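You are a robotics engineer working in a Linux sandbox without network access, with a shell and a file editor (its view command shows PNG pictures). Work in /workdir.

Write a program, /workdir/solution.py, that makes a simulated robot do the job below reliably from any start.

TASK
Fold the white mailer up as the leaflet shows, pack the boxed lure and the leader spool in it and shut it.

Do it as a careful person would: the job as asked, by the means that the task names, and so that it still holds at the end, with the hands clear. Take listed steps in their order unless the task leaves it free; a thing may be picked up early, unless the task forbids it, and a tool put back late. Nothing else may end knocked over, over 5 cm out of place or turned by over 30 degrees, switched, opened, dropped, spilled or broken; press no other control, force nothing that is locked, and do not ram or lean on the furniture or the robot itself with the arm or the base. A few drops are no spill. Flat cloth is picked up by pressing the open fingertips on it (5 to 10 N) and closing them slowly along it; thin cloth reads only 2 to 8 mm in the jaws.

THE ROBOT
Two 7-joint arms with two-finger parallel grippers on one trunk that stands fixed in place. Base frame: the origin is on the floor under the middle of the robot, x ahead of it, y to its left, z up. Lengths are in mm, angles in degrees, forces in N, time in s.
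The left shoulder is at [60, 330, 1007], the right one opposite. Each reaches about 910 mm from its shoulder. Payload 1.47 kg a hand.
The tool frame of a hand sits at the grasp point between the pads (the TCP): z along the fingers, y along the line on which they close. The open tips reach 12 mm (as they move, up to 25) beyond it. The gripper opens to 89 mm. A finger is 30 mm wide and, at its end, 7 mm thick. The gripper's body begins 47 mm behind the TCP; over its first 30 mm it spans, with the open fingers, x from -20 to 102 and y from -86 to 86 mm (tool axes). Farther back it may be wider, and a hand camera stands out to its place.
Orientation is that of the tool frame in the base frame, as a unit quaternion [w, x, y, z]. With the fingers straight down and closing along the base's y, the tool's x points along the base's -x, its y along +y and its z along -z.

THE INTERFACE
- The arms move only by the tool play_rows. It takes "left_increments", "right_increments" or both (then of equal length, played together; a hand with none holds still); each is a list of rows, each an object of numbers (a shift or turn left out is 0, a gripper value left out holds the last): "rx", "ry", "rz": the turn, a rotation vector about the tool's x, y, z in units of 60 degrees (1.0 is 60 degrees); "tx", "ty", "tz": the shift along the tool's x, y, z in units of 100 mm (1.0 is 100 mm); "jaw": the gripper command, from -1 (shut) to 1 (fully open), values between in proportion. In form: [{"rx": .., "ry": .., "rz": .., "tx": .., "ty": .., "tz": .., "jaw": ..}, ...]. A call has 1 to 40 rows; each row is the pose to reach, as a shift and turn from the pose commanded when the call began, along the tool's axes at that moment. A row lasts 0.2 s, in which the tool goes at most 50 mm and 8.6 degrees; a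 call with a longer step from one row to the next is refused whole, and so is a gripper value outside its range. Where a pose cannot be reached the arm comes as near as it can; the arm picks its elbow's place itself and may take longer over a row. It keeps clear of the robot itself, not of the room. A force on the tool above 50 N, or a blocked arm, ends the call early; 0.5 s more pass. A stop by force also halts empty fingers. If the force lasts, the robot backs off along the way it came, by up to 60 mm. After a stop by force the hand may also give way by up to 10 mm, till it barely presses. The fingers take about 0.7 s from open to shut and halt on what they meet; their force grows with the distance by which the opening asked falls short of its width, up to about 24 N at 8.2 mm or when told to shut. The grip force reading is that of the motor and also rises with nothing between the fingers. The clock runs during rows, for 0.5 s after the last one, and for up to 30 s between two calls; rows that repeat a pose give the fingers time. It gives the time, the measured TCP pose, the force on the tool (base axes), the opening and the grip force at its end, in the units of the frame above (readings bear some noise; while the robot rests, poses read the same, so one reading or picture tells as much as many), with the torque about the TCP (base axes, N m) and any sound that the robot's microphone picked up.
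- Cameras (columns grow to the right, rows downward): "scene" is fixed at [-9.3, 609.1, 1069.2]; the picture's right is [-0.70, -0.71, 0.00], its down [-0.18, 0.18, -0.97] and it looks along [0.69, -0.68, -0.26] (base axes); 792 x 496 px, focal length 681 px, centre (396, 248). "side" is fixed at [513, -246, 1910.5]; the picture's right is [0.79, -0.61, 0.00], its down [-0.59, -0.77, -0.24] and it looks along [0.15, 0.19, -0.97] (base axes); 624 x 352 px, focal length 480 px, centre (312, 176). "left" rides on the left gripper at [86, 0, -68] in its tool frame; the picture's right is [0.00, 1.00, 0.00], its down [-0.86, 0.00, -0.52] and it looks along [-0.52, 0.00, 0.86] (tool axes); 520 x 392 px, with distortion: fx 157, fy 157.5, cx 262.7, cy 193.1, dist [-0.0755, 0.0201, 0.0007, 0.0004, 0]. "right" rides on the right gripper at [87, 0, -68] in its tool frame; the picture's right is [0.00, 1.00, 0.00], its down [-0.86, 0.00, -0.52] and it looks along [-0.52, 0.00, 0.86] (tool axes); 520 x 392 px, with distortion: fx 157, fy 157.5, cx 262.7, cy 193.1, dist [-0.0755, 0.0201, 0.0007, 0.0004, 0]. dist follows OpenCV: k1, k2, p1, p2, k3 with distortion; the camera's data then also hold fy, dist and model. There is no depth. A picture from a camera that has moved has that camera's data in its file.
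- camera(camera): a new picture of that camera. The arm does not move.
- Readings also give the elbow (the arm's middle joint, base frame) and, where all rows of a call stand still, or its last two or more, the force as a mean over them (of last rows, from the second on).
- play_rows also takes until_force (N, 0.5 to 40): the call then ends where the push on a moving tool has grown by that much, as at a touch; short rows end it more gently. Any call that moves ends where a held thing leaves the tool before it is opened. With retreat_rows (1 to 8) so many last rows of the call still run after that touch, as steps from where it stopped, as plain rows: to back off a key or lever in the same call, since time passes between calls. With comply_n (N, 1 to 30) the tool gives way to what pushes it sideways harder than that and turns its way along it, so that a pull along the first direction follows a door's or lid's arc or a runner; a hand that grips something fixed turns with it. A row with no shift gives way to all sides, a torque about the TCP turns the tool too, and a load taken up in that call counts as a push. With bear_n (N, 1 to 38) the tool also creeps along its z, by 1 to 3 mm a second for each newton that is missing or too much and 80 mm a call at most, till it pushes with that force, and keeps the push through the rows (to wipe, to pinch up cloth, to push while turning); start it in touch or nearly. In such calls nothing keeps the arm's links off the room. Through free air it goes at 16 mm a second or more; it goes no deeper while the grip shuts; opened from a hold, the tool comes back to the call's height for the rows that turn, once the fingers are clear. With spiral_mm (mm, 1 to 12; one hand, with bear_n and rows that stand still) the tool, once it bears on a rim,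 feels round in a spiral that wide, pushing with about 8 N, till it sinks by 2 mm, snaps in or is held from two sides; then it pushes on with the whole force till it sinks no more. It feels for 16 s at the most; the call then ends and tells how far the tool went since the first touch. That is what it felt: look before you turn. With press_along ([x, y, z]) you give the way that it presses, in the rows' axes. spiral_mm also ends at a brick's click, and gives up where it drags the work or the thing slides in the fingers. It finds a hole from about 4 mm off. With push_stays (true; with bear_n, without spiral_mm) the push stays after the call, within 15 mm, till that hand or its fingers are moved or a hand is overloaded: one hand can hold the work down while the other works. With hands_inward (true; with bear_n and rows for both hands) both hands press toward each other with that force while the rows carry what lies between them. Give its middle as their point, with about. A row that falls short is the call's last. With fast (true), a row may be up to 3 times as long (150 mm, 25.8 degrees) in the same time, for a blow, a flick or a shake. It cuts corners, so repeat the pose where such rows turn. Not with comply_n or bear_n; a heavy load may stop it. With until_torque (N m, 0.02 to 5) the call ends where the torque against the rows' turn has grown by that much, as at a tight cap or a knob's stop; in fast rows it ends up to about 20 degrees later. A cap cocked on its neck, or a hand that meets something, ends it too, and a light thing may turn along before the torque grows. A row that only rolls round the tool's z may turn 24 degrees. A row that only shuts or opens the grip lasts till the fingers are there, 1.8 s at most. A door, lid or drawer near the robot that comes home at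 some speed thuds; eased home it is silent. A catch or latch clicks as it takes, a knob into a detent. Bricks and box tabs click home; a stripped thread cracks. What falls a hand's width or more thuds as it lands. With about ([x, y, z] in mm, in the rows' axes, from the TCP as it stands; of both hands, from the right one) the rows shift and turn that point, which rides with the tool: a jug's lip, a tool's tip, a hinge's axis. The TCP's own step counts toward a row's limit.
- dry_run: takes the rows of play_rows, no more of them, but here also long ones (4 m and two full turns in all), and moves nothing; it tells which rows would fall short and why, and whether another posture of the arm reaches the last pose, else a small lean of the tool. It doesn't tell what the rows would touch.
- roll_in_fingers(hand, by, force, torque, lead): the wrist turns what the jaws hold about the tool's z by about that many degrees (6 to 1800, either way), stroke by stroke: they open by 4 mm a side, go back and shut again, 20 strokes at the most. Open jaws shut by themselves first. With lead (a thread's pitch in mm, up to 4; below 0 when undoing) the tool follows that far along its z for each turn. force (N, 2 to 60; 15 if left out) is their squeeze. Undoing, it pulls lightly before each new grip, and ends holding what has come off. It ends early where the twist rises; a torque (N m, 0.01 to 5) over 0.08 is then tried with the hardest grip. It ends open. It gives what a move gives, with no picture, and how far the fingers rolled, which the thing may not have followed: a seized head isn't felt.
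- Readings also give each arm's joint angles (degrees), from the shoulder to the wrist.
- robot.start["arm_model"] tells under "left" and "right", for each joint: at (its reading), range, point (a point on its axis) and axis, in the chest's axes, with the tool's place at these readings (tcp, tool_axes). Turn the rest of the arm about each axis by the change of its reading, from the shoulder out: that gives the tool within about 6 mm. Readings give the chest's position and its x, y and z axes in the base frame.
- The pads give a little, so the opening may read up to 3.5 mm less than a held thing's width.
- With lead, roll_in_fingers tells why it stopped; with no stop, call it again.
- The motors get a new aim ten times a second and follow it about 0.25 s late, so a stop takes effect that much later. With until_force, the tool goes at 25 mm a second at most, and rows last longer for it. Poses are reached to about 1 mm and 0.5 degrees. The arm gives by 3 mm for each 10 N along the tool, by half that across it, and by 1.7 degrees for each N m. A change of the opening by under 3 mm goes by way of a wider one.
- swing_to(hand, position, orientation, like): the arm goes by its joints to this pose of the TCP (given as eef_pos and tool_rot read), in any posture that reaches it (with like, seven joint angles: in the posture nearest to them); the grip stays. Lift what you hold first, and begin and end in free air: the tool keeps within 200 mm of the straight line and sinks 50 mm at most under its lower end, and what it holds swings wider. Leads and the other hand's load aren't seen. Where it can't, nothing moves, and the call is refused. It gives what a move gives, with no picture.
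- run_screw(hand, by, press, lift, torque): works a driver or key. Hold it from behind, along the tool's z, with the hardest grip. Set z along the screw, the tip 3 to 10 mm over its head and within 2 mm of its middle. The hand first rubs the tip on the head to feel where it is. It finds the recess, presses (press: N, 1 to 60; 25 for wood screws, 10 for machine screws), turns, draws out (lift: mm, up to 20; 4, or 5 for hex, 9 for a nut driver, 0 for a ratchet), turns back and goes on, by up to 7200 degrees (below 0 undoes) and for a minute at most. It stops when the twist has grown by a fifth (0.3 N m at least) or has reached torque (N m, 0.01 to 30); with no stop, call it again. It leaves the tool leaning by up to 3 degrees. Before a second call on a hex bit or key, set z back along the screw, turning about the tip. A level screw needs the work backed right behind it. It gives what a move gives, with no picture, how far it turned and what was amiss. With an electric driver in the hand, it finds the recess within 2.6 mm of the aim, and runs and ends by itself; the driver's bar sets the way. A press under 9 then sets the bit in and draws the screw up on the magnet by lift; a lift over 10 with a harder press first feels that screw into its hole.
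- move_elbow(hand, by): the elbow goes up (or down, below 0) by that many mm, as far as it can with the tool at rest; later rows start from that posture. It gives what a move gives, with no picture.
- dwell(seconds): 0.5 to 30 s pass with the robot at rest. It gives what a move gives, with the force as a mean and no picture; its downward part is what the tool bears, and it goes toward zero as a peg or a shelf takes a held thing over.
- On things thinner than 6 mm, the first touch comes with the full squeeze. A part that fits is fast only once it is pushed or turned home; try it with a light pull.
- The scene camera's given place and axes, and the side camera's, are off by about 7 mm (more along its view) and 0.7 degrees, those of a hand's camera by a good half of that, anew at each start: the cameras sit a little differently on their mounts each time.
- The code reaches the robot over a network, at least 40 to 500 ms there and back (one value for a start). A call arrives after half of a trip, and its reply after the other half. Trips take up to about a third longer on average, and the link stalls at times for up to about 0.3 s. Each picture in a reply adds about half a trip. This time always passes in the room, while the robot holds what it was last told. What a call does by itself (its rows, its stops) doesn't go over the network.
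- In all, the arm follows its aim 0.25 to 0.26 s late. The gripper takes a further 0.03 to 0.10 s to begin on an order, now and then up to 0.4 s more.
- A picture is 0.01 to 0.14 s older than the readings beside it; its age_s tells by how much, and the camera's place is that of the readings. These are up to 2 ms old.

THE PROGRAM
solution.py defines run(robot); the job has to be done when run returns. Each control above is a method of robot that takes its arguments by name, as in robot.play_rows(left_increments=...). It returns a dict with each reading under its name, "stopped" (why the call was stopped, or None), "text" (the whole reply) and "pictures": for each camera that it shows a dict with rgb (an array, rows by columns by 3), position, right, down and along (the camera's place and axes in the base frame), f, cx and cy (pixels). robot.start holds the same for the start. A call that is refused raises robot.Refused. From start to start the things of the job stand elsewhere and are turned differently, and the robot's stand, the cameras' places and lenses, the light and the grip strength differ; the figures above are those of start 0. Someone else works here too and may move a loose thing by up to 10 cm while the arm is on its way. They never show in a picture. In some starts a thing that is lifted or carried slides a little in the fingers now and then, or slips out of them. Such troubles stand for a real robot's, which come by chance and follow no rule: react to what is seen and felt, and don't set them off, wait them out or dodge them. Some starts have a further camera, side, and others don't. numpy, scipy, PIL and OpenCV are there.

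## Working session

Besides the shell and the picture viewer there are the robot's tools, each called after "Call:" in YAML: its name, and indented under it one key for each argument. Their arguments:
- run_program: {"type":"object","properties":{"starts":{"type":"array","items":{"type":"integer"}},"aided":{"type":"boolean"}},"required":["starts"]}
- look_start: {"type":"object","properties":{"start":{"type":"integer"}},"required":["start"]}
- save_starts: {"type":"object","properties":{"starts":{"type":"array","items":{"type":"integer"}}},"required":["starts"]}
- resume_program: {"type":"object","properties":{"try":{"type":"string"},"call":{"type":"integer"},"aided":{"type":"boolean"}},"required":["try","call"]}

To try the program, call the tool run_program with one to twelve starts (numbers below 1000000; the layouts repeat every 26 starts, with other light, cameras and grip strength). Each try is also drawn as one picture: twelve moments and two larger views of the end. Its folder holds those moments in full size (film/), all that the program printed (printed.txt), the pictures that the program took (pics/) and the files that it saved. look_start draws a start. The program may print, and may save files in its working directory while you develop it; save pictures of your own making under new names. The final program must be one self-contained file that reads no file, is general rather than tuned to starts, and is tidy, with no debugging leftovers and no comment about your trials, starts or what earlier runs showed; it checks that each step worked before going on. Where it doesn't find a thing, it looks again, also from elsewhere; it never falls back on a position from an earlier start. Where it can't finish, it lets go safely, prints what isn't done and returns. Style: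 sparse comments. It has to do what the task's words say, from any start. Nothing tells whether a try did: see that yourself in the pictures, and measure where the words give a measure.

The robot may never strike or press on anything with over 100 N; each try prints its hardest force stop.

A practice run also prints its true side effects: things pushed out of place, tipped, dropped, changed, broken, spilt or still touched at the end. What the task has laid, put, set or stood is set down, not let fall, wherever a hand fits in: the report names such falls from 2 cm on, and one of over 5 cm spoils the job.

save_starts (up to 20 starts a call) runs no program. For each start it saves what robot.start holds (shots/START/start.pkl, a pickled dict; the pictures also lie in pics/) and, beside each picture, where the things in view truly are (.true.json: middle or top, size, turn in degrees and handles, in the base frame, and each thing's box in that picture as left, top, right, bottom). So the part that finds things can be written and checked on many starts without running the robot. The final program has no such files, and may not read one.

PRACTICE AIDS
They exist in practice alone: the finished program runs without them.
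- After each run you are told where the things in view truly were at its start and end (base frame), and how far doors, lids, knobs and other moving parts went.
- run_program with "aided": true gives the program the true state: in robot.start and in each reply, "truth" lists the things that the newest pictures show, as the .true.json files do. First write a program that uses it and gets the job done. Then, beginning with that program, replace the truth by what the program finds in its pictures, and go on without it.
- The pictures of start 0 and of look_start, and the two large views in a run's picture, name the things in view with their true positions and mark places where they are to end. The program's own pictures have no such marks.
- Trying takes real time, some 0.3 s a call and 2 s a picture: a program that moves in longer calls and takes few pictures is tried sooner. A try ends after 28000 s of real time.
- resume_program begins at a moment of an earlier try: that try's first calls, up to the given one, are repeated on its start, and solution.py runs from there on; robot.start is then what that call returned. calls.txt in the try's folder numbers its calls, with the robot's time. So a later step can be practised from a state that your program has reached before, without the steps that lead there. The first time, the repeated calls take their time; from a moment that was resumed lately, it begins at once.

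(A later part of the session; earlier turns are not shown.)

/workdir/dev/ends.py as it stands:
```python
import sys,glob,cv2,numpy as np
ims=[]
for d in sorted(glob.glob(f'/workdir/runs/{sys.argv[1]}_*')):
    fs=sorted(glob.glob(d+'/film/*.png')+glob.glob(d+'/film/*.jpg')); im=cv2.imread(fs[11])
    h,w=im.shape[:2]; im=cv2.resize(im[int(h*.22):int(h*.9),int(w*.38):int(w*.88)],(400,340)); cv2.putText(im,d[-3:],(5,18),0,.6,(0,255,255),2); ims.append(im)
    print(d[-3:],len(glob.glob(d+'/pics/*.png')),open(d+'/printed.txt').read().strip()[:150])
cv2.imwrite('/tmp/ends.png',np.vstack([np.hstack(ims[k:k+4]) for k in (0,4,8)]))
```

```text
truly, parts that move: white mailer right front ear turns from 90 (shut) to 0 (open) degrees: -0 at the start, -0.2 to 147.1 on the way, 89.5 at the end; white mailer right inner wall turns from 90 (shut) to 0 (open) degrees: -0 at the start, -1.3 to 109.3 on the way, 98.4 at the end; white mailer right wall top turns from 90 (shut) to 0 (open) degrees: -0 at the start, -0.8 to 97.2 on the way, 80.8 at the end; white mailer tuck flap turns from 90 (shut) to 0 (open) degrees: -0 at the start, -0 to 110.2 on the way, 88.5 at the end; white mailer right outer wall turns from 90 (shut) to 0 (open) degrees: -0 at the start, -0.1 to 90.4 on the way, 89.6 at the end; white mailer lid turns from 90 (shut) to 0 (open) degrees: -0 at the start, -5.5 to 91.1 on the way, 91 at the end; white mailer right lid wing turns from 90 (shut) to 0 (open) degrees: -0 at the start, -0 to 172 on the way, 101.8 at the end; white mailer left lid wing turns from 90 (shut) to 0 (open) degrees: 0 at the start, -0.4 to 172 on the way, 101.8 at the end
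The mailer is folded, packed and shut.

start 334: the program ran to its end; ended at 859 s after 373 calls; force stops 0; side effects: none; picture: runs/071_start334/film.png
truly, at the start (base frame, mm): white mailer middle [579.0, 60.0, 741.0], turned -95.0 degrees; boxed lure middle [778.0, 314.0, 749.0], turned -4.0 degrees; white mailer inside top [582.0, 59.0, 743.0], turned -95.0 degrees; leader spool middle [721.0, -222.0, 748.0], turned 112.0 degrees; white mailer left front ear middle [500.0, 183.0, 741.0], turned to -0.0 degrees (shut 90.0, open 0.0); white mailer front wall middle [490.0, 67.0, 741.0], turned to 0.0 degrees (shut 90.0, open 0.0); white mailer left wall top middle [591.0, 217.0, 741.0], turned to 0.0 degrees (shut 90.0, open 0.0); white mailer left inner wall middle [594.0, 250.0, 741.0], turned to 0.0 degrees (shut 90.0, open 0.0); white mailer left outer wall middle [589.0, 183.0, 741.0], turned to -0.0 degrees (shut 90.0, open 0.0); white mailer left back ear middle [676.0, 168.0, 741.0], turned to 0.0 degrees (shut 90.0, open 0.0); white mailer right front ear middle [481.0, -49.0, 741.0], turned to -0.0 degrees (shut 90.0, open 0.0); white mailer back wall middle [668.0, 52.0, 741.0], turned to -0.0 degrees (shut 90.0, open 0.0)
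truly, at the end (base frame, mm): white mailer middle [545.0, 8.0, 741.0], turned -90.0 degrees; boxed lure middle [578.0, 4.0, 752.0], turned 90.0 degrees; white mailer inside top [549.0, 8.0, 743.0], turned -90.0 degrees; leader spool middle [521.0, 8.0, 751.0], turned 153.0 degrees; white mailer right wall top middle [545.0, -82.0, 803.0], turned to 80.2 degrees (shut 90.0, open 0.0); white mailer left wall top middle [546.0, 98.0, 803.0], turned to 80.5 degrees (shut 90.0, open 0.0); white mailer right outer wall middle [545.0, -86.0, 772.0], turned to 89.6 degrees (shut 90.0, open 0.0); white mailer left outer wall middle [546.0, 101.0, 772.0], turned to 89.6 degrees (shut 90.0, open 0.0); white mailer right inner wall middle [545.0, -79.0, 774.0], turned to 99.1 degrees (shut 90.0, open 0.0); white mailer right lid wing middle [545.0, -69.0, 778.0], turned to 102.9 degrees (shut 90.0, open 0.0); white mailer left lid wing middle [546.0, 85.0, 778.0], turned to 101.8 degrees (shut 90.0, open 0.0); white mailer left inner wall middle [546.0, 94.0, 774.0], turned to 98.8 degrees (shut 90.0, open 0.0); white mailer right front ear middle [512.0, -82.0, 771.0], turned to 89.5 degrees (shut 90.0, open 0.0); white mailer left front ear middle [512.0, 98.0, 771.0], turned to 89.5 degrees (shut 90.0, open 0.0); white mailer right back ear middle [577.0, -82.0, 770.0], turned to 89.5 degrees (shut 90.0, open 0.0); white mailer left back ear middle [578.0, 98.0, 770.0], turned to 89.5 degrees (shut 90.0, open 0.0)
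truly, parts that move: white mailer left front ear turns from 90 (shut) to 0 (open) degrees: -0 at the start, -1.4 to 151.1 on the way, 89.5 at the end; white mailer front wall turns from 90 (shut) to 0 (open) degrees: 0 at the start, 0 to 132.8 on the way, 89.1 at the end; white mailer left wall top turns from 90 (shut) to 0 (open) degrees: 0 at the start, 0 to 91.5 on the way, 80.5 at the end; white mailer left inner wall turns from 90 (shut) to 0 (open) degrees: 0 at the start, 0 to 102.4 on the way, 98.8 at the end; white mailer left outer wall turns from 90 (shut) to 0 (open) degrees: -0 at the start, -0 to 90.4 on the way, 89.6 at the end; white mailer left back ear turns from 90 (shut) to 0 (open) degrees: 0 at the start, -75.1 to 142.5 on the way, 89.5 at the end; white mailer right front ear turns from 90 (shut) to 0 (open) degrees: -0 at the start, -1.5 to 154.1 on the way, 89.5 at the end; white mailer back wall turns from 90 (shut) to 0 (open) degrees: -0 at the start, -0 to 161.5 on the way, 91.3 at the end
The mailer is folded, packed and shut.

start 335: the program ran to its end; ended at 820 s after 342 calls; force stops 0; side effects: none; picture: runs/071_start335/film.png
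truly, at the start (base frame, mm): white mailer middle [572.0, 48.0, 741.0], turned -94.0 degrees; boxed lure middle [781.0, 262.0, 749.0], turned 99.0 degrees; white mailer inside top [576.0, 47.0, 743.0], turned -94.0 degrees; leader spool middle [652.0, -338.0, 748.0], turned 86.0 degrees; white mailer right inner wall middle [557.0, -143.0, 741.0], turned to 0.0 degrees (shut 90.0, open 0.0); white mailer right front ear middle [475.0, -61.0, 741.0], turned to -0.0 degrees (shut 90.0, open 0.0); white mailer right wall top middle [559.0, -110.0, 741.0], turned to 0.0 degrees (shut 90.0, open 0.0); white mailer right outer wall middle [562.0, -76.0, 741.0], turned to -0.0 degrees (shut 90.0, open 0.0); white mailer front wall middle [483.0, 55.0, 741.0], turned to 0.0 degrees (shut 90.0, open 0.0); white mailer right back ear middle [651.0, -75.0, 741.0], turned to 0.0 degrees (shut 90.0, open 0.0)
truly, at the end (base frame, mm): white mailer middle [545.0, 9.0, 741.0], turned -90.0 degrees; boxed lure middle [575.0, 10.0, 752.0], turned 90.0 degrees; white mailer inside top [549.0, 9.0, 743.0], turned -90.0 degrees; leader spool middle [521.0, 8.0, 751.0], turned 126.0 degrees; white mailer right wall top middle [544.0, -81.0, 803.0], turned to 80.4 degrees (shut 90.0, open 0.0); white mailer left wall top middle [545.0, 99.0, 803.0], turned to 80.8 degrees (shut 90.0, open 0.0); white mailer left outer wall middle [545.0, 102.0, 772.0], turned to 89.6 degrees (shut 90.0, open 0.0); white mailer right outer wall middle [544.0, -84.0, 772.0], turned to 89.6 degrees (shut 90.0, open 0.0); white mailer right lid wing middle [544.0, -68.0, 778.0], turned to 101.9 degrees (shut 90.0, open 0.0); white mailer left inner wall middle [545.0, 95.0, 774.0], turned to 98.5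 degrees (shut 90.0, open 0.0); white mailer left lid wing middle [545.0, 86.0, 778.0], turned to 102.9 degrees (shut 90.0, open 0.0); white mailer right inner wall middle [544.0, -77.0, 774.0], turned to 98.9 degrees (shut 90.0, open 0.0); white mailer right front ear middle [511.0, -81.0, 771.0], turned to 89.5 degrees (shut 90.0, open 0.0); white mailer left front ear middle [512.0, 99.0, 771.0], turned to 89.5 degrees (shut 90.0, open 0.0); white mailer left back ear middle [577.0, 99.0, 770.0], turned to 89.5 degrees (shut 90.0, open 0.0); white mailer right back ear middle [576.0, -81.0, 770.0], turned to 89.5 degrees (shut 90.0, open 0.0)
truly, parts that move: white mailer right inner wall turns from 90 (shut) to 0 (open) degrees: 0 at the start, -1 to 109.7 on the way, 98.9 at the end; white mailer right front ear turns from 90 (shut) to 0 (open) degrees: -0 at the start, -0.7 to 150.6 on the way, 89.5 at the end; white mailer right wall top turns from 90 (shut) to 0 (open) degrees: 0 at the start, -0.7 to 96.6 on the way, 80.4 at the end; white mailer right outer wall turns from 90 (shut) to 0 (open) degrees: -0 at the start, -0 to 90.4 on the way, 89.6 at the end; white mailer front wall turns from 90 (shut) to 0 (open) degrees: 0 at the start, 0 to 132.7 on the way, 89.1 at the end; white mailer right back ear turns from 90 (shut) to 0 (open) degrees: 0 at the start, -74.6 to 144.7 on the way, 89.5 at the end; white mailer left front ear turns from 90 (shut) to 0 (open) degrees: -0 at the start, -0 to 145.8 on the way, 89.5 at the end; white mailer left inner wall turns from 90 (shut) to 0 (open) degrees: 0 at the start, -1.5 to 102.2 on the way, 98.5 at the end
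The mailer is folded, packed and shut.

start 336: the program ran to its end; ended at 775 s after 322 calls; force stops 0; side effects: none; picture: runs/071_start336/film.png
truly, at the start (base frame, mm): white mailer middle [595.0, 76.0, 741.0], turned -110.0 degrees; boxed lure middle [843.0, 330.0, 749.0], turned -83.0 degrees; white mailer inside top [599.0, 75.0, 743.0], turned -110.0 degrees; leader spool middle [661.0, -278.0, 748.0], turned 81.0 degrees; white mailer right inner wall middle [529.0, -103.0, 741.0], turned to 0.0 degrees (shut 90.0, open 0.0); white mailer right wall top middle [541.0, -72.0, 741.0], turned to 0.0 degrees (shut 90.0, open 0.0); white mailer right outer wall middle [552.0, -40.0, 741.0], turned to -0.0 degrees (shut 90.0, open 0.0); white mailer right back ear middle [638.0, -63.0, 741.0], turned to 0.0 degrees (shut 90.0, open 0.0); white mailer right front ear middle [472.0, -3.0, 741.0], turned to -0.0 degrees (shut 90.0, open 0.0); white mailer right lid wing middle [726.0, -83.0, 741.0], turned to 0.0 degrees (shut 90.0, open 0.0); white mailer back wall middle [679.0, 45.0, 741.0], turned to -0.0 degrees (shut 90.0, open 0.0); white mailer front wall middle [511.0, 107.0, 741.0], turned to 0.0 degrees (shut 90.0, open 0.0); white mailer lid middle [762.0, 15.0, 741.0], turned to -0.0 degrees (shut 90.0, open 0.0)
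truly, at the end (base frame, mm): white mailer middle [543.0, 8.0, 741.0], turned -91.0 degrees; boxed lure middle [575.0, 8.0, 752.0], turned -91.0 degrees; white mailer inside top [547.0, 8.0, 743.0], turned -91.0 degrees; leader spool middle [521.0, 8.0, 751.0], turned 119.0 degrees; white mailer right wall top middle [542.0, -82.0, 803.0], turned to 80.7 degrees (shut 90.0, open 0.0); white mailer left wall top middle [545.0, 98.0, 803.0], turned to 80.8 degrees (shut 90.0, open 0.0); white mailer right outer wall middle [542.0, -86.0, 772.0], turned to 89.6 degrees (shut 90.0, open 0.0); white mailer left outer wall middle [545.0, 101.0, 772.0], turned to 89.6 degrees (shut 90.0, open 0.0); white mailer right lid wing middle [542.0, -69.0, 778.0], turned to 103.0 degrees (shut 90.0, open 0.0); white mailer right inner wall middle [542.0, -79.0, 774.0], turned to 98.5 degrees (shut 90.0, open 0.0); white mailer left lid wing middle [545.0, 85.0, 778.0], turned to 101.7 degrees (shut 90.0, open 0.0); white mailer left inner wall middle [545.0, 94.0, 774.0], turned to 98.5 degrees (shut 90.0, open 0.0); white mailer right front ear middle [509.0, -82.0, 771.0], turned to 89.5 degrees (shut 90.0, open 0.0); white mailer left front ear middle [512.0, 98.0, 771.0], turned to 89.5 degrees (shut 90.0, open 0.0); white mailer right back ear middle [574.0, -83.0, 770.0], turned to 89.5 degrees (shut 90.0, open 0.0); white mailer left back ear middle [577.0, 97.0, 770.0], turned to 89.5 degrees (shut 90.0, open 0.0)
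truly, parts that move: white mailer right inner wall turns from 90 (shut) to 0 (open) degrees: 0 at the start, -1.8 to 107.5 on the way, 98.5 at the end; white mailer right wall top turns from 90 (shut) to 0 (open) degrees: 0 at the start, -0.7 to 96.7 on the way, 80.7 at the end; white mailer right outer wall turns from 90 (shut) to 0 (open) degrees: -0 at the start, -0 to 90.4 on the way, 89.6 at the end; white mailer right back ear turns from 90 (shut) to 0 (open) degrees: 0 at the start, -75.4 to 143.4 on the way, 89.5 at the end; white mailer right front ear turns from 90 (shut) to 0 (open) degrees: -0 at the start, -0.2 to 148.3 on the way, 89.5 at the end; white mailer right lid wing turns from 90 (shut) to 0 (open) degrees: 0 at the start, 0 to 172 on the way, 103 at the end; white mailer back wall turns from 90 (shut) to 0 (open) degrees: -0 at the start, -0 to 161.6 on the way, 91.3 at the end; white mailer front wall turns from 90 (shut) to 0 (open) degrees: 0 at the start, 0 to 133.4 on the way, 89.1 at the end
The mailer is folded, packed and shut.

start 337: the program ran to its end; ended at 827 s after 334 calls; force stops 0; side effects: none; picture: runs/071_start337/film.png
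truly, at the start (base frame, mm): white mailer middle [579.0, 94.0, 741.0], turned -79.0 degrees; boxed lure middle [688.0, 445.0, 749.0], turned -16.0 degrees; white mailer inside top [582.0, 95.0, 743.0], turned -79.0 degrees; leader spool middle [667.0, -256.0, 748.0], turned 63.0 degrees; white mailer right front ear middle [514.0, -37.0, 741.0], turned to -0.0 degrees (shut 90.0, open 0.0); white mailer right inner wall middle [615.0, -93.0, 741.0], turned to 0.0 degrees (shut 90.0, open 0.0); white mailer right wall top middle [609.0, -61.0, 741.0], turned to 0.0 degrees (shut 90.0, open 0.0); white mailer right outer wall middle [602.0, -28.0, 741.0], turned to -0.0 degrees (shut 90.0, open 0.0); white mailer front wall middle [491.0, 77.0, 741.0], turned to 0.0 degrees (shut 90.0, open 0.0); white mailer right back ear middle [687.0, -3.0, 741.0], turned to 0.0 degrees (shut 90.0, open 0.0)
truly, at the end (base frame, mm): white mailer middle [544.0, 7.0, 741.0], turned -90.0 degrees; boxed lure middle [575.0, 7.0, 752.0], turned 89.0 degrees; white mailer inside top [548.0, 7.0, 743.0], turned -90.0 degrees; leader spool middle [520.0, 6.0, 751.0], turned 102.0 degrees; white mailer left wall top middle [544.0, 97.0, 803.0], turned to 80.2 degrees (shut 90.0, open 0.0); white mailer right wall top middle [545.0, -83.0, 803.0], turned to 80.5 degrees (shut 90.0, open 0.0); white mailer left outer wall middle [544.0, 101.0, 772.0], turned to 89.6 degrees (shut 90.0, open 0.0); white mailer right outer wall middle [545.0, -86.0, 772.0], turned to 89.6 degrees (shut 90.0, open 0.0); white mailer left lid wing middle [544.0, 84.0, 778.0], turned to 102.9 degrees (shut 90.0, open 0.0); white mailer left inner wall middle [544.0, 93.0, 774.0], turned to 99.1 degrees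 (shut 90.0, open 0.0); white mailer right lid wing middle [545.0, -70.0, 778.0], turned to 101.9 degrees (shut 90.0, open 0.0); white mailer right inner wall middle [545.0, -79.0, 774.0], turned to 98.7 degrees (shut 90.0, open 0.0); white mailer left front ear middle [511.0, 97.0, 771.0], turned to 89.5 degrees (shut 90.0, open 0.0); white mailer right front ear middle [511.0, -83.0, 771.0], turned to 89.5 degrees (shut 90.0, open 0.0); white mailer left back ear middle [576.0, 97.0, 770.0], turned to 89.5 degrees (shut 90.0, open 0.0); white mailer right back ear middle [577.0, -83.0, 770.0], turned to 89.5 degrees (shut 90.0, open 0.0)
truly, parts that move: white mailer right front ear turns from 90 (shut) to 0 (open) degrees: -0 at the start, -0.4 to 153.5 on the way, 89.5 at the end; white mailer right inner wall turns from 90 (shut) to 0 (open) degrees: 0 at the start, -0.4 to 109.5 on the way, 98.7 at the end; white mailer right wall top turns from 90 (shut) to 0 (open) degrees: 0 at the start, -0.7 to 96.5 on the way, 80.5 at the end; white mailer right outer wall turns from 90 (shut) to 0 (open) degrees: -0 at the start, -0 to 90.4 on the way, 89.6 at the end; white mailer front wall turns from 90 (shut) to 0 (open) degrees: 0 at the start, 0 to 133.2 on the way, 89.1 at the end; white mailer right back ear turns from 90 (shut) to 0 (open) degrees: 0 at the start, -75 to 144.7 on the way, 89.5 at the end; white mailer left front ear turns from 90 (shut) to 0 (open) degrees: -0 at the start, -0 to 149 on the way, 89.5 at the end; white mailer left wall top turns from 90 (shut) to 0 (open) degrees: 0 at the start, 0 to 91.8 on the way, 80.2 at the end
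The mailer is folded, packed and shut.

start 338: the program ran to its end; ended at 821 s after 348 calls; force stops 0; side effects: none; picture: runs/071_start338/film.png
truly, at the start (base frame, mm): white mailer middle [568.0, 0.0, 741.0], turned -65.0 degrees; boxed lure middle [649.0, 284.0, 749.0], turned 15.0 degrees; white mailer inside top [572.0, 2.0, 743.0], turned -65.0 degrees; leader spool middle [753.0, -236.0, 748.0], turned 122.0 degrees; white mailer left inner wall middle [488.0, 174.0, 741.0], turned to 0.0 degrees (shut 90.0, open 0.0); white mailer left wall top middle [502.0, 143.0, 741.0], turned to 0.0 degrees (shut 90.0, open 0.0); white mailer left outer wall middle [516.0, 113.0, 741.0], turned to -0.0 degrees (shut 90.0, open 0.0); white mailer left back ear middle [599.0, 142.0, 741.0], turned to 0.0 degrees (shut 90.0, open 0.0); white mailer left front ear middle [439.0, 69.0, 741.0], turned to -0.0 degrees (shut 90.0, open 0.0); white mailer left lid wing middle [686.0, 170.0, 741.0], turned to 0.0 degrees (shut 90.0, open 0.0); white mailer back wall middle [649.0, 38.0, 741.0], turned to -0.0 degrees (shut 90.0, open 0.0); white mailer front wall middle [487.0, -37.0, 741.0], turned to 0.0 degrees (shut 90.0, open 0.0); white mailer lid middle [729.0, 74.0, 741.0], turned to -0.0 degrees (shut 90.0, open 0.0)
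truly, at the end (base frame, mm): white mailer middle [544.0, 8.0, 741.0], turned -90.0 degrees; boxed lure middle [576.0, 8.0, 752.0], turned 90.0 degrees; white mailer inside top [548.0, 8.0, 743.0], turned -90.0 degrees; leader spool middle [521.0, 7.0, 751.0], turned 162.0 degrees; white mailer right wall top middle [544.0, -82.0, 803.0], turned to 80.9 degrees (shut 90.0, open 0.0); white mailer left wall top middle [544.0, 98.0, 803.0], turned to 80.2 degrees (shut 90.0, open 0.0); white mailer right outer wall middle [544.0, -85.0, 772.0], turned to 89.6 degrees (shut 90.0, open 0.0); white mailer right lid wing middle [545.0, -69.0, 778.0], turned to 101.8 degrees (shut 90.0, open 0.0); white mailer right inner wall middle [544.0, -78.0, 774.0], turned to 98.4 degrees (shut 90.0, open 0.0); white mailer left outer wall middle [544.0, 102.0, 772.0], turned to 89.6 degrees (shut 90.0, open 0.0); white mailer left inner wall middle [544.0, 94.0, 774.0], turned to 99.0 degrees (shut 90.0, open 0.0); white mailer left lid wing middle [544.0, 85.0, 778.0], turned to 102.9 degrees (shut 90.0, open 0.0); white mailer right front ear middle [511.0, -82.0, 771.0], turned to 89.5 degrees (shut 90.0, open 0.0); white mailer right back ear middle [577.0, -82.0, 770.0], turned to 89.5 degrees (shut 90.0, open 0.0); white mailer left front ear middle [511.0, 98.0, 771.0], turned to 89.5 degrees (shut 90.0, open 0.0); white mailer left back ear middle [576.0, 98.0, 770.0], turned to 89.5 degrees (shut 90.0, open 0.0)
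truly, parts that move: white mailer left inner wall turns from 90 (shut) to 0 (open) degrees: 0 at the start, -0.7 to 107.4 on the way, 99 at the end; white mailer left wall top turns from 90 (shut) to 0 (open) degrees: 0 at the start, 0 to 92.2 on the way, 80.2 at the end; white mailer left outer wall turns from 90 (shut) to 0 (open) degrees: -0 at the start, -0 to 90.4 on the way, 89.6 at the end; white mailer left back ear turns from 90 (shut) to 0 (open) degrees: 0 at the start, -74.7 to 143.3 on the way, 89.5 at the end; white mailer left front ear turns from 90 (shut) to 0 (open) degrees: -0 at the start, -1.2 to 147.4 on the way, 89.5 at the end; white mailer left lid wing turns from 90 (shut) to 0 (open) degrees: 0 at the start, 0 to 172 on the way, 102.9 at the end; white mailer back wall turns from 90 (shut) to 0 (open) degrees: -0 at the start, -0 to 161.4 on the way, 91.3 at the end; white mailer front wall turns from 90 (shut) to 0 (open) degrees: 0 at the start, 0 to 131.1 on the way, 89.1 at the end
The mailer is folded, packed and shut.

start 339: the program ran to its end; ended at 826 s after 308 calls; force stops 0; side effects: none; picture: runs/071_start339/film.png
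truly, at the start (base frame, mm): white mailer middle [579.0, -59.0, 741.0], turned -63.0 degrees; boxed lure middle [621.0, 326.0, 749.0], turned -151.0 degrees; white mailer inside top [583.0, -58.0, 743.0], turned -63.0 degrees; leader spool middle [573.0, -346.0, 748.0], turned -125.0 degrees; white mailer left inner wall middle [492.0, 111.0, 741.0], turned to 0.0 degrees (shut 90.0, open 0.0); white mailer left wall top middle [507.0, 81.0, 741.0], turned to 0.0 degrees (shut 90.0, open 0.0); white mailer left outer wall middle [523.0, 51.0, 741.0], turned to -0.0 degrees (shut 90.0, open 0.0); white mailer left front ear middle [448.0, 4.0, 741.0], turned to -0.0 degrees (shut 90.0, open 0.0); white mailer right front ear middle [554.0, -203.0, 741.0], turned to -0.0 degrees (shut 90.0, open 0.0); white mailer front wall middle [500.0, -100.0, 741.0], turned to 0.0 degrees (shut 90.0, open 0.0); white mailer left back ear middle [605.0, 84.0, 741.0], turned to 0.0 degrees (shut 90.0, open 0.0); white mailer right outer wall middle [636.0, -170.0, 741.0], turned to -0.0 degrees (shut 90.0, open 0.0); white mailer left lid wing middle [691.0, 115.0, 741.0], turned to 0.0 degrees (shut 90.0, open 0.0); white mailer right wall top middle [651.0, -200.0, 741.0], turned to 0.0 degrees (shut 90.0, open 0.0); white mailer right inner wall middle [667.0, -230.0, 741.0], turned to 0.0 degrees (shut 90.0, open 0.0); white mailer back wall middle [659.0, -19.0, 741.0], turned to -0.0 degrees (shut 90.0, open 0.0)
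truly, at the end (base frame, mm): white mailer middle [544.0, 10.0, 741.0], turned -90.0 degrees; boxed lure middle [576.0, 10.0, 752.0], turned -90.0 degrees; white mailer inside top [548.0, 10.0, 743.0], turned -90.0 degrees; leader spool middle [520.0, 9.0, 751.0], turned -83.0 degrees; white mailer right wall top middle [545.0, -80.0, 803.0], turned to 80.4 degrees (shut 90.0, open 0.0); white mailer left wall top middle [544.0, 101.0, 803.0], turned to 79.9 degrees (shut 90.0, open 0.0); white mailer right outer wall middle [545.0, -83.0, 772.0], turned to 89.6 degrees (shut 90.0, open 0.0); white mailer right lid wing middle [545.0, -67.0, 778.0], turned to 102.1 degrees (shut 90.0, open 0.0); white mailer right inner wall middle [545.0, -76.0, 774.0], turned to 98.8 degrees (shut 90.0, open 0.0); white mailer left outer wall middle [544.0, 104.0, 772.0], turned to 89.6 degrees (shut 90.0, open 0.0); white mailer left inner wall middle [544.0, 97.0, 774.0], turned to 99.3 degrees (shut 90.0, open 0.0); white mailer left lid wing middle [544.0, 87.0, 778.0], turned to 103.0 degrees (shut 90.0, open 0.0); white mailer right front ear middle [512.0, -80.0, 771.0], turned to 89.5 degrees (shut 90.0, open 0.0); white mailer right back ear middle [577.0, -80.0, 770.0], turned to 89.5 degrees (shut 90.0, open 0.0); white mailer left front ear middle [510.0, 100.0, 771.0], turned to 89.5 degrees (shut 90.0, open 0.0); white mailer left back ear middle [576.0, 101.0, 770.0], turned to 89.5 degrees (shut 90.0, open 0.0)
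truly, parts that move: white mailer left inner wall turns from 90 (shut) to 0 (open) degrees: 0 at the start, 0 to 107.1 on the way, 99.3 at the end; white mailer left wall top turns from 90 (shut) to 0 (open) degrees: 0 at the start, 0 to 92.2 on the way, 79.9 at the end; white mailer left outer wall turns from 90 (shut) to 0 (open) degrees: -0 at the start, -0 to 90.4 on the way, 89.6 at the end; white mailer left front ear turns from 90 (shut) to 0 (open) degrees: -0 at the start, -0 to 146.5 on the way, 89.5 at the end; white mailer right front ear turns from 90 (shut) to 0 (open) degrees: -0 at the start, -1.3 to 152.5 on the way, 89.5 at the end; white mailer front wall turns from 90 (shut) to 0 (open) degrees: 0 at the start, 0 to 132.9 on the way, 89.1 at the end; white mailer left back ear turns from 90 (shut) to 0 (open) degrees: 0 at the start, -75.4 to 143.4 on the way, 89.5 at the end; white mailer right outer wall turns from 90 (shut) to 0 (open) degrees: -0 at the start, -0 to 90.4 on the way, 89.6 at the end
The mailer is folded, packed and shut.

start 340: the program ran to its end; ended at 844 s after 362 calls; force stops 0; side effects: none; picture: runs/071_start340/film.png
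truly, at the start (base frame, mm): white mailer middle [683.0, -10.0, 741.0], turned 124.0 degrees; boxed lure middle [642.0, 282.0, 749.0], turned 58.0 degrees; white mailer inside top [680.0, -12.0, 743.0], turned 124.0 degrees; leader spool middle [839.0, -250.0, 748.0], turned -34.0 degrees; white mailer tuck flap middle [466.0, -156.0, 741.0], turned to -0.0 degrees (shut 90.0, open 0.0); white mailer left lid wing middle [593.0, -196.0, 741.0], turned to 0.0 degrees (shut 90.0, open 0.0); white mailer lid middle [536.0, -109.0, 741.0], turned to -0.0 degrees (shut 90.0, open 0.0); white mailer right lid wing middle [477.0, -22.0, 741.0], turned to 0.0 degrees (shut 90.0, open 0.0); white mailer back wall middle [609.0, -60.0, 741.0], turned to -0.0 degrees (shut 90.0, open 0.0); white mailer left back ear middle [674.0, -156.0, 741.0], turned to 0.0 degrees (shut 90.0, open 0.0); white mailer right inner wall middle [577.0, 149.0, 741.0], turned to 0.0 degrees (shut 90.0, open 0.0); white mailer right back ear middle [545.0, 37.0, 741.0], turned to 0.0 degrees (shut 90.0, open 0.0); white mailer right wall top middle [596.0, 121.0, 741.0], turned to 0.0 degrees (shut 90.0, open 0.0); white mailer left outer wall middle [752.0, -113.0, 741.0], turned to -0.0 degrees (shut 90.0, open 0.0); white mailer right outer wall middle [614.0, 93.0, 741.0], turned to -0.0 degrees (shut 90.0, open 0.0); white mailer left wall top middle [771.0, -142.0, 741.0], turned to 0.0 degrees (shut 90.0, open 0.0)
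truly, at the end (base frame, mm): white mailer middle [542.0, 9.0, 741.0], turned -90.0 degrees; boxed lure middle [574.0, 7.0, 752.0], turned 89.0 degrees; white mailer inside top [546.0, 9.0, 743.0], turned -90.0 degrees; leader spool middle [520.0, 8.0, 751.0], turned 8.0 degrees; white mailer right wall top middle [541.0, -81.0, 803.0], turned to 80.5 degrees (shut 90.0, open 0.0); white mailer left wall top middle [542.0, 99.0, 803.0], turned to 80.1 degrees (shut 90.0, open 0.0); white mailer right outer wall middle [541.0, -85.0, 772.0], turned to 89.6 degrees (shut 90.0, open 0.0); white mailer right lid wing middle [542.0, -68.0, 778.0], turned to 101.8 degrees (shut 90.0, open 0.0); white mailer right inner wall middle [541.0, -77.0, 774.0], turned to 98.7 degrees (shut 90.0, open 0.0); white mailer left outer wall middle [542.0, 102.0, 772.0], turned to 89.6 degrees (shut 90.0, open 0.0); white mailer left lid wing middle [542.0, 86.0, 778.0], turned to 101.6 degrees (shut 90.0, open 0.0); white mailer left inner wall middle [542.0, 95.0, 774.0], turned to 99.2 degrees (shut 90.0, open 0.0); white mailer right front ear middle [508.0, -81.0, 771.0], turned to 89.5 degrees (shut 90.0, open 0.0); white mailer right back ear middle [574.0, -81.0, 770.0], turned to 89.5 degrees (shut 90.0, open 0.0); white mailer left front ear middle [509.0, 99.0, 771.0], turned to 89.5 degrees (shut 90.0, open 0.0); white mailer left back ear middle [574.0, 99.0, 770.0], turned to 89.5 degrees (shut 90.0, open 0.0)
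truly, parts that move: white mailer tuck flap turns from 90 (shut) to 0 (open) degrees: -0 at the start, -0.5 to 111.2 on the way, 88.5 at the end; white mailer left lid wing turns from 90 (shut) to 0 (open) degrees: 0 at the start, -0.3 to 172 on the way, 101.6 at the end; white mailer lid turns from 90 (shut) to 0 (open) degrees: -0 at the start, -4.3 to 91.1 on the way, 91 at the end; white mailer right lid wing turns from 90 (shut) to 0 (open) degrees: 0 at the start, 0 to 172 on the way, 101.8 at the end; white mailer back wall turns from 90 (shut) to 0 (open) degrees: -0 at the start, -0 to 161.3 on the way, 91.3 at the end; white mailer left back ear turns from 90 (shut) to 0 (open) degrees: 0 at the start, -74.3 to 142.9 on the way, 89.5 at the end; white mailer right inner wall turns from 90 (shut) to 0 (open) degrees: 0 at the start, -1.1 to 109.4 on the way, 98.7 at the end; white mailer right back ear turns from 90 (shut) to 0 (open) degrees: 0 at the start, -74.3 to 144.1 on the way, 89.5 at the end
The mailer is folded, packed and shut.

start 341: the program ran to its end; ended at 958 s after 351 calls; force stops 0; side effects: none; picture: runs/071_start341/film.png
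truly, at the start (base frame, mm): white mailer middle [685.0, 36.0, 741.0], turned 87.0 degrees; boxed lure middle [873.0, 407.0, 749.0], turned -95.0 degrees; white mailer inside top [681.0, 37.0, 743.0], turned 87.0 degrees; leader spool middle [725.0, -274.0, 748.0], turned -3.0 degrees; white mailer left lid wing middle [502.0, -60.0, 741.0], turned to 0.0 degrees (shut 90.0, open 0.0); white mailer left back ear middle [592.0, -75.0, 741.0], turned to 0.0 degrees (shut 90.0, open 0.0); white mailer tuck flap middle [424.0, 49.0, 741.0], turned to -0.0 degrees (shut 90.0, open 0.0); white mailer lid middle [508.0, 45.0, 741.0], turned to -0.0 degrees (shut 90.0, open 0.0); white mailer left inner wall middle [676.0, -154.0, 741.0], turned to 0.0 degrees (shut 90.0, open 0.0); white mailer left wall top middle [678.0, -121.0, 741.0], turned to 0.0 degrees (shut 90.0, open 0.0); white mailer left outer wall middle [680.0, -87.0, 741.0], turned to -0.0 degrees (shut 90.0, open 0.0); white mailer back wall middle [596.0, 41.0, 741.0], turned to -0.0 degrees (shut 90.0, open 0.0)
truly, at the end (base frame, mm): white mailer middle [557.0, 9.0, 741.0], turned -90.0 degrees; boxed lure middle [589.0, 9.0, 752.0], turned -91.0 degrees; white mailer inside top [561.0, 9.0, 743.0], turned -90.0 degrees; leader spool middle [534.0, 8.0, 751.0], turned 37.0 degrees; white mailer right wall top middle [557.0, -81.0, 803.0], turned to 80.2 degrees (shut 90.0, open 0.0); white mailer left wall top middle [557.0, 100.0, 803.0], turned to 81.1 degrees (shut 90.0, open 0.0); white mailer right outer wall middle [557.0, -84.0, 772.0], turned to 89.6 degrees (shut 90.0, open 0.0); white mailer right lid wing middle [557.0, -68.0, 778.0], turned to 103.0 degrees (shut 90.0, open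 0.0); white mailer right inner wall middle [557.0, -77.0, 774.0], turned to 99.0 degrees (shut 90.0, open 0.0); white mailer left outer wall middle [557.0, 103.0, 772.0], turned to 89.6 degrees (shut 90.0, open 0.0); white mailer left lid wing middle [558.0, 86.0, 778.0], turned to 103.0 degrees (shut 90.0, open 0.0); white mailer right front ear middle [523.0, -81.0, 771.0], turned to 89.5 degrees (shut 90.0, open 0.0); white mailer left inner wall middle [557.0, 96.0, 774.0], turned to 98.1 degrees (shut 90.0, open 0.0); white mailer right back ear middle [589.0, -81.0, 770.0], turned to 89.5 degrees (shut 90.0, open 0.0); white mailer left front ear middle [524.0, 100.0, 771.0], turned to 89.5 degrees (shut 90.0, open 0.0); white mailer left back ear middle [590.0, 99.0, 770.0], turned to 89.5 degrees (shut 90.0, open 0.0)
truly, parts that move: white mailer left lid wing turns from 90 (shut) to 0 (open) degrees: 0 at the start, -0.4 to 172 on the way, 103 at the end; white mailer left back ear turns from 90 (shut) to 0 (open) degrees: 0 at the start, -74.5 to 144.9 on the way, 89.5 at the end; white mailer tuck flap turns from 90 (shut) to 0 (open) degrees: -0 at the start, -0.8 to 110.5 on the way, 88.5 at the end; white mailer lid turns from 90 (shut) to 0 (open) degrees: -0 at the start, -3.9 to 91.1 on the way, 91 at the end; white mailer left inner wall turns from 90 (shut) to 0 (open) degrees: 0 at the start, -2 to 100.2 on the way, 98.1 at the end; white mailer left wall top turns from 90 (shut) to 0 (open) degrees: 0 at the start, 0 to 98.2 on the way, 81.1 at the end; white mailer left outer wall turns from 90 (shut) to 0 (open) degrees: -0 at the start, -0 to 90.4 on the way, 89.6 at the end; white mailer back wall turns from 90 (shut) to 0 (open) degrees: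 -0 at the start, -0 to 161.3 on the way, 91.3 at the end
The mailer is folded, packed and shut.

start 342: the program ran to its end; ended at 769 s after 339 calls; force stops 0; side effects: none; picture: runs/071_start342/film.png
truly, at the start (base frame, mm): white mailer middle [571.0, 122.0, 741.0], turned -96.0 degrees; boxed lure middle [792.0, 488.0, 749.0], turned -178.0 degrees; white mailer inside top [575.0, 121.0, 743.0], turned -96.0 degrees; leader spool middle [681.0, -189.0, 748.0], turned -34.0 degrees; white mailer right front ear middle [471.0, 16.0, 741.0], turned to -0.0 degrees (shut 90.0, open 0.0); white mailer right inner wall middle [550.0, -68.0, 741.0], turned to 0.0 degrees (shut 90.0, open 0.0); white mailer right wall top middle [554.0, -35.0, 741.0], turned to 0.0 degrees (shut 90.0, open 0.0); white mailer right outer wall middle [557.0, -1.0, 741.0], turned to -0.0 degrees (shut 90.0, open 0.0); white mailer front wall middle [482.0, 131.0, 741.0], turned to 0.0 degrees (shut 90.0, open 0.0); white mailer right back ear middle [646.0, -3.0, 741.0], turned to 0.0 degrees (shut 90.0, open 0.0); white mailer back wall middle [660.0, 112.0, 741.0], turned to -0.0 degrees (shut 90.0, open 0.0); white mailer right lid wing middle [737.0, -1.0, 741.0], turned to 0.0 degrees (shut 90.0, open 0.0); white mailer left front ear middle [495.0, 247.0, 741.0], turned to -0.0 degrees (shut 90.0, open 0.0); white mailer left outer wall middle [584.0, 245.0, 741.0], turned to -0.0 degrees (shut 90.0, open 0.0); white mailer lid middle [747.0, 103.0, 741.0], turned to -0.0 degrees (shut 90.0, open 0.0)
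truly, at the end (base frame, mm): white mailer middle [544.0, 7.0, 741.0], turned -90.0 degrees; boxed lure middle [576.0, 7.0, 752.0], turned -91.0 degrees; white mailer inside top [548.0, 7.0, 743.0], turned -90.0 degrees; leader spool middle [520.0, 8.0, 751.0], turned 7.0 degrees; white mailer right wall top middle [543.0, -83.0, 803.0], turned to 80.8 degrees (shut 90.0, open 0.0); white mailer left wall top middle [544.0, 97.0, 803.0], turned to 80.9 degrees (shut 90.0, open 0.0); white mailer right outer wall middle [543.0, -86.0, 772.0], turned to 89.6 degrees (shut 90.0, open 0.0); white mailer right lid wing middle [543.0, -70.0, 778.0], turned to 102.9 degrees (shut 90.0, open 0.0); white mailer right inner wall middle [543.0, -79.0, 774.0], turned to 98.5 degrees (shut 90.0, open 0.0); white mailer left outer wall middle [544.0, 101.0, 772.0], turned to 89.6 degrees (shut 90.0, open 0.0); white mailer left lid wing middle [544.0, 85.0, 778.0], turned to 101.5 degrees (shut 90.0, open 0.0); white mailer left inner wall middle [544.0, 94.0, 774.0], turned to 98.4 degrees (shut 90.0, open 0.0); white mailer right front ear middle [510.0, -83.0, 771.0], turned to 89.5 degrees (shut 90.0, open 0.0); white mailer right back ear middle [575.0, -83.0, 770.0], turned to 89.5 degrees (shut 90.0, open 0.0); white mailer left front ear middle [511.0, 98.0, 771.0], turned to 89.5 degrees (shut 90.0, open 0.0); white mailer left back ear middle [576.0, 97.0, 770.0], turned to 89.5 degrees (shut 90.0, open 0.0)
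truly, parts that move: white mailer right front ear turns from 90 (shut) to 0 (open) degrees: -0 at the start, -0.1 to 151.8 on the way, 89.5 at the end; white mailer right inner wall turns from 90 (shut) to 0 (open) degrees: 0 at the start, -0.6 to 106.5 on the way, 98.5 at the end; white mailer right wall top turns from 90 (shut) to 0 (open) degrees: 0 at the start, -0.7 to 97.9 on the way, 80.8 at the end; white mailer right outer wall turns from 90 (shut) to 0 (open) degrees: -0 at the start, -0 to 90.4 on the way, 89.6 at the end; white mailer front wall turns from 90 (shut) to 0 (open) degrees: 0 at the start, 0 to 132.5 on the way, 89.1 at the end; white mailer right back ear turns from 90 (shut) to 0 (open) degrees: 0 at the start, -74.5 to 144.3 on the way, 89.5 at the end; white mailer back wall turns from 90 (shut) to 0 (open) degrees: -0 at the start, -0 to 161.3 on the way, 91.3 at the end; white mailer right lid wing turns from 90 (shut) to 0 (open) degrees: 0 at the start, 0 to 172 on the way, 102.9 at the end
The mailer is folded, packed and shut.
```

```bash
cd /workdir; python dev/ends.py 071; cp cand_071.py final_071.py; cmp solution.py final_071.py && echo same; for d in runs/071_*; do echo $d $(grep -c -i 'left the tool' $d/calls.txt) $(grep -c -i thud $d/calls.txt); done; head -5 runs/071_start322/calls.txt; ls runs/071_start322
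```

```text
322 70 The mailer is folded, packed and shut.
332 86 The mailer is folded, packed and shut.
333 66 The mailer is folded, packed and shut.
334 70 The mailer is folded, packed and shut.
335 67 The mailer is folded, packed and shut.
336 61 The mailer is folded, packed and shut.
337 63 The mailer is folded, packed and shut.
338 68 The mailer is folded, packed and shut.
339 58 The mailer is folded, packed and shut.
340 72 The mailer is folded, packed and shut.
341 70 The mailer is folded, packed and shut.
342 65 The mailer is folded, packed and shut.
same
runs/071_start322 0 0
runs/071_start332 0 0
runs/071_start333 0 0
runs/071_start334 0 0
runs/071_start335 0 0
runs/071_start336 0 0
runs/071_start337 0 0
runs/071_start338 0 0
runs/071_start339 0 0
runs/071_start340 0 0
runs/071_start341 0 0
runs/071_start342 0 0
1 2.0 s swing_to
2 4.4 s swing_to
3 5.2 s play_rows
4 5.2 s camera
5 5.4 s camera
calls.txt
film
film.png
pics
printed.txt
solution.py
```

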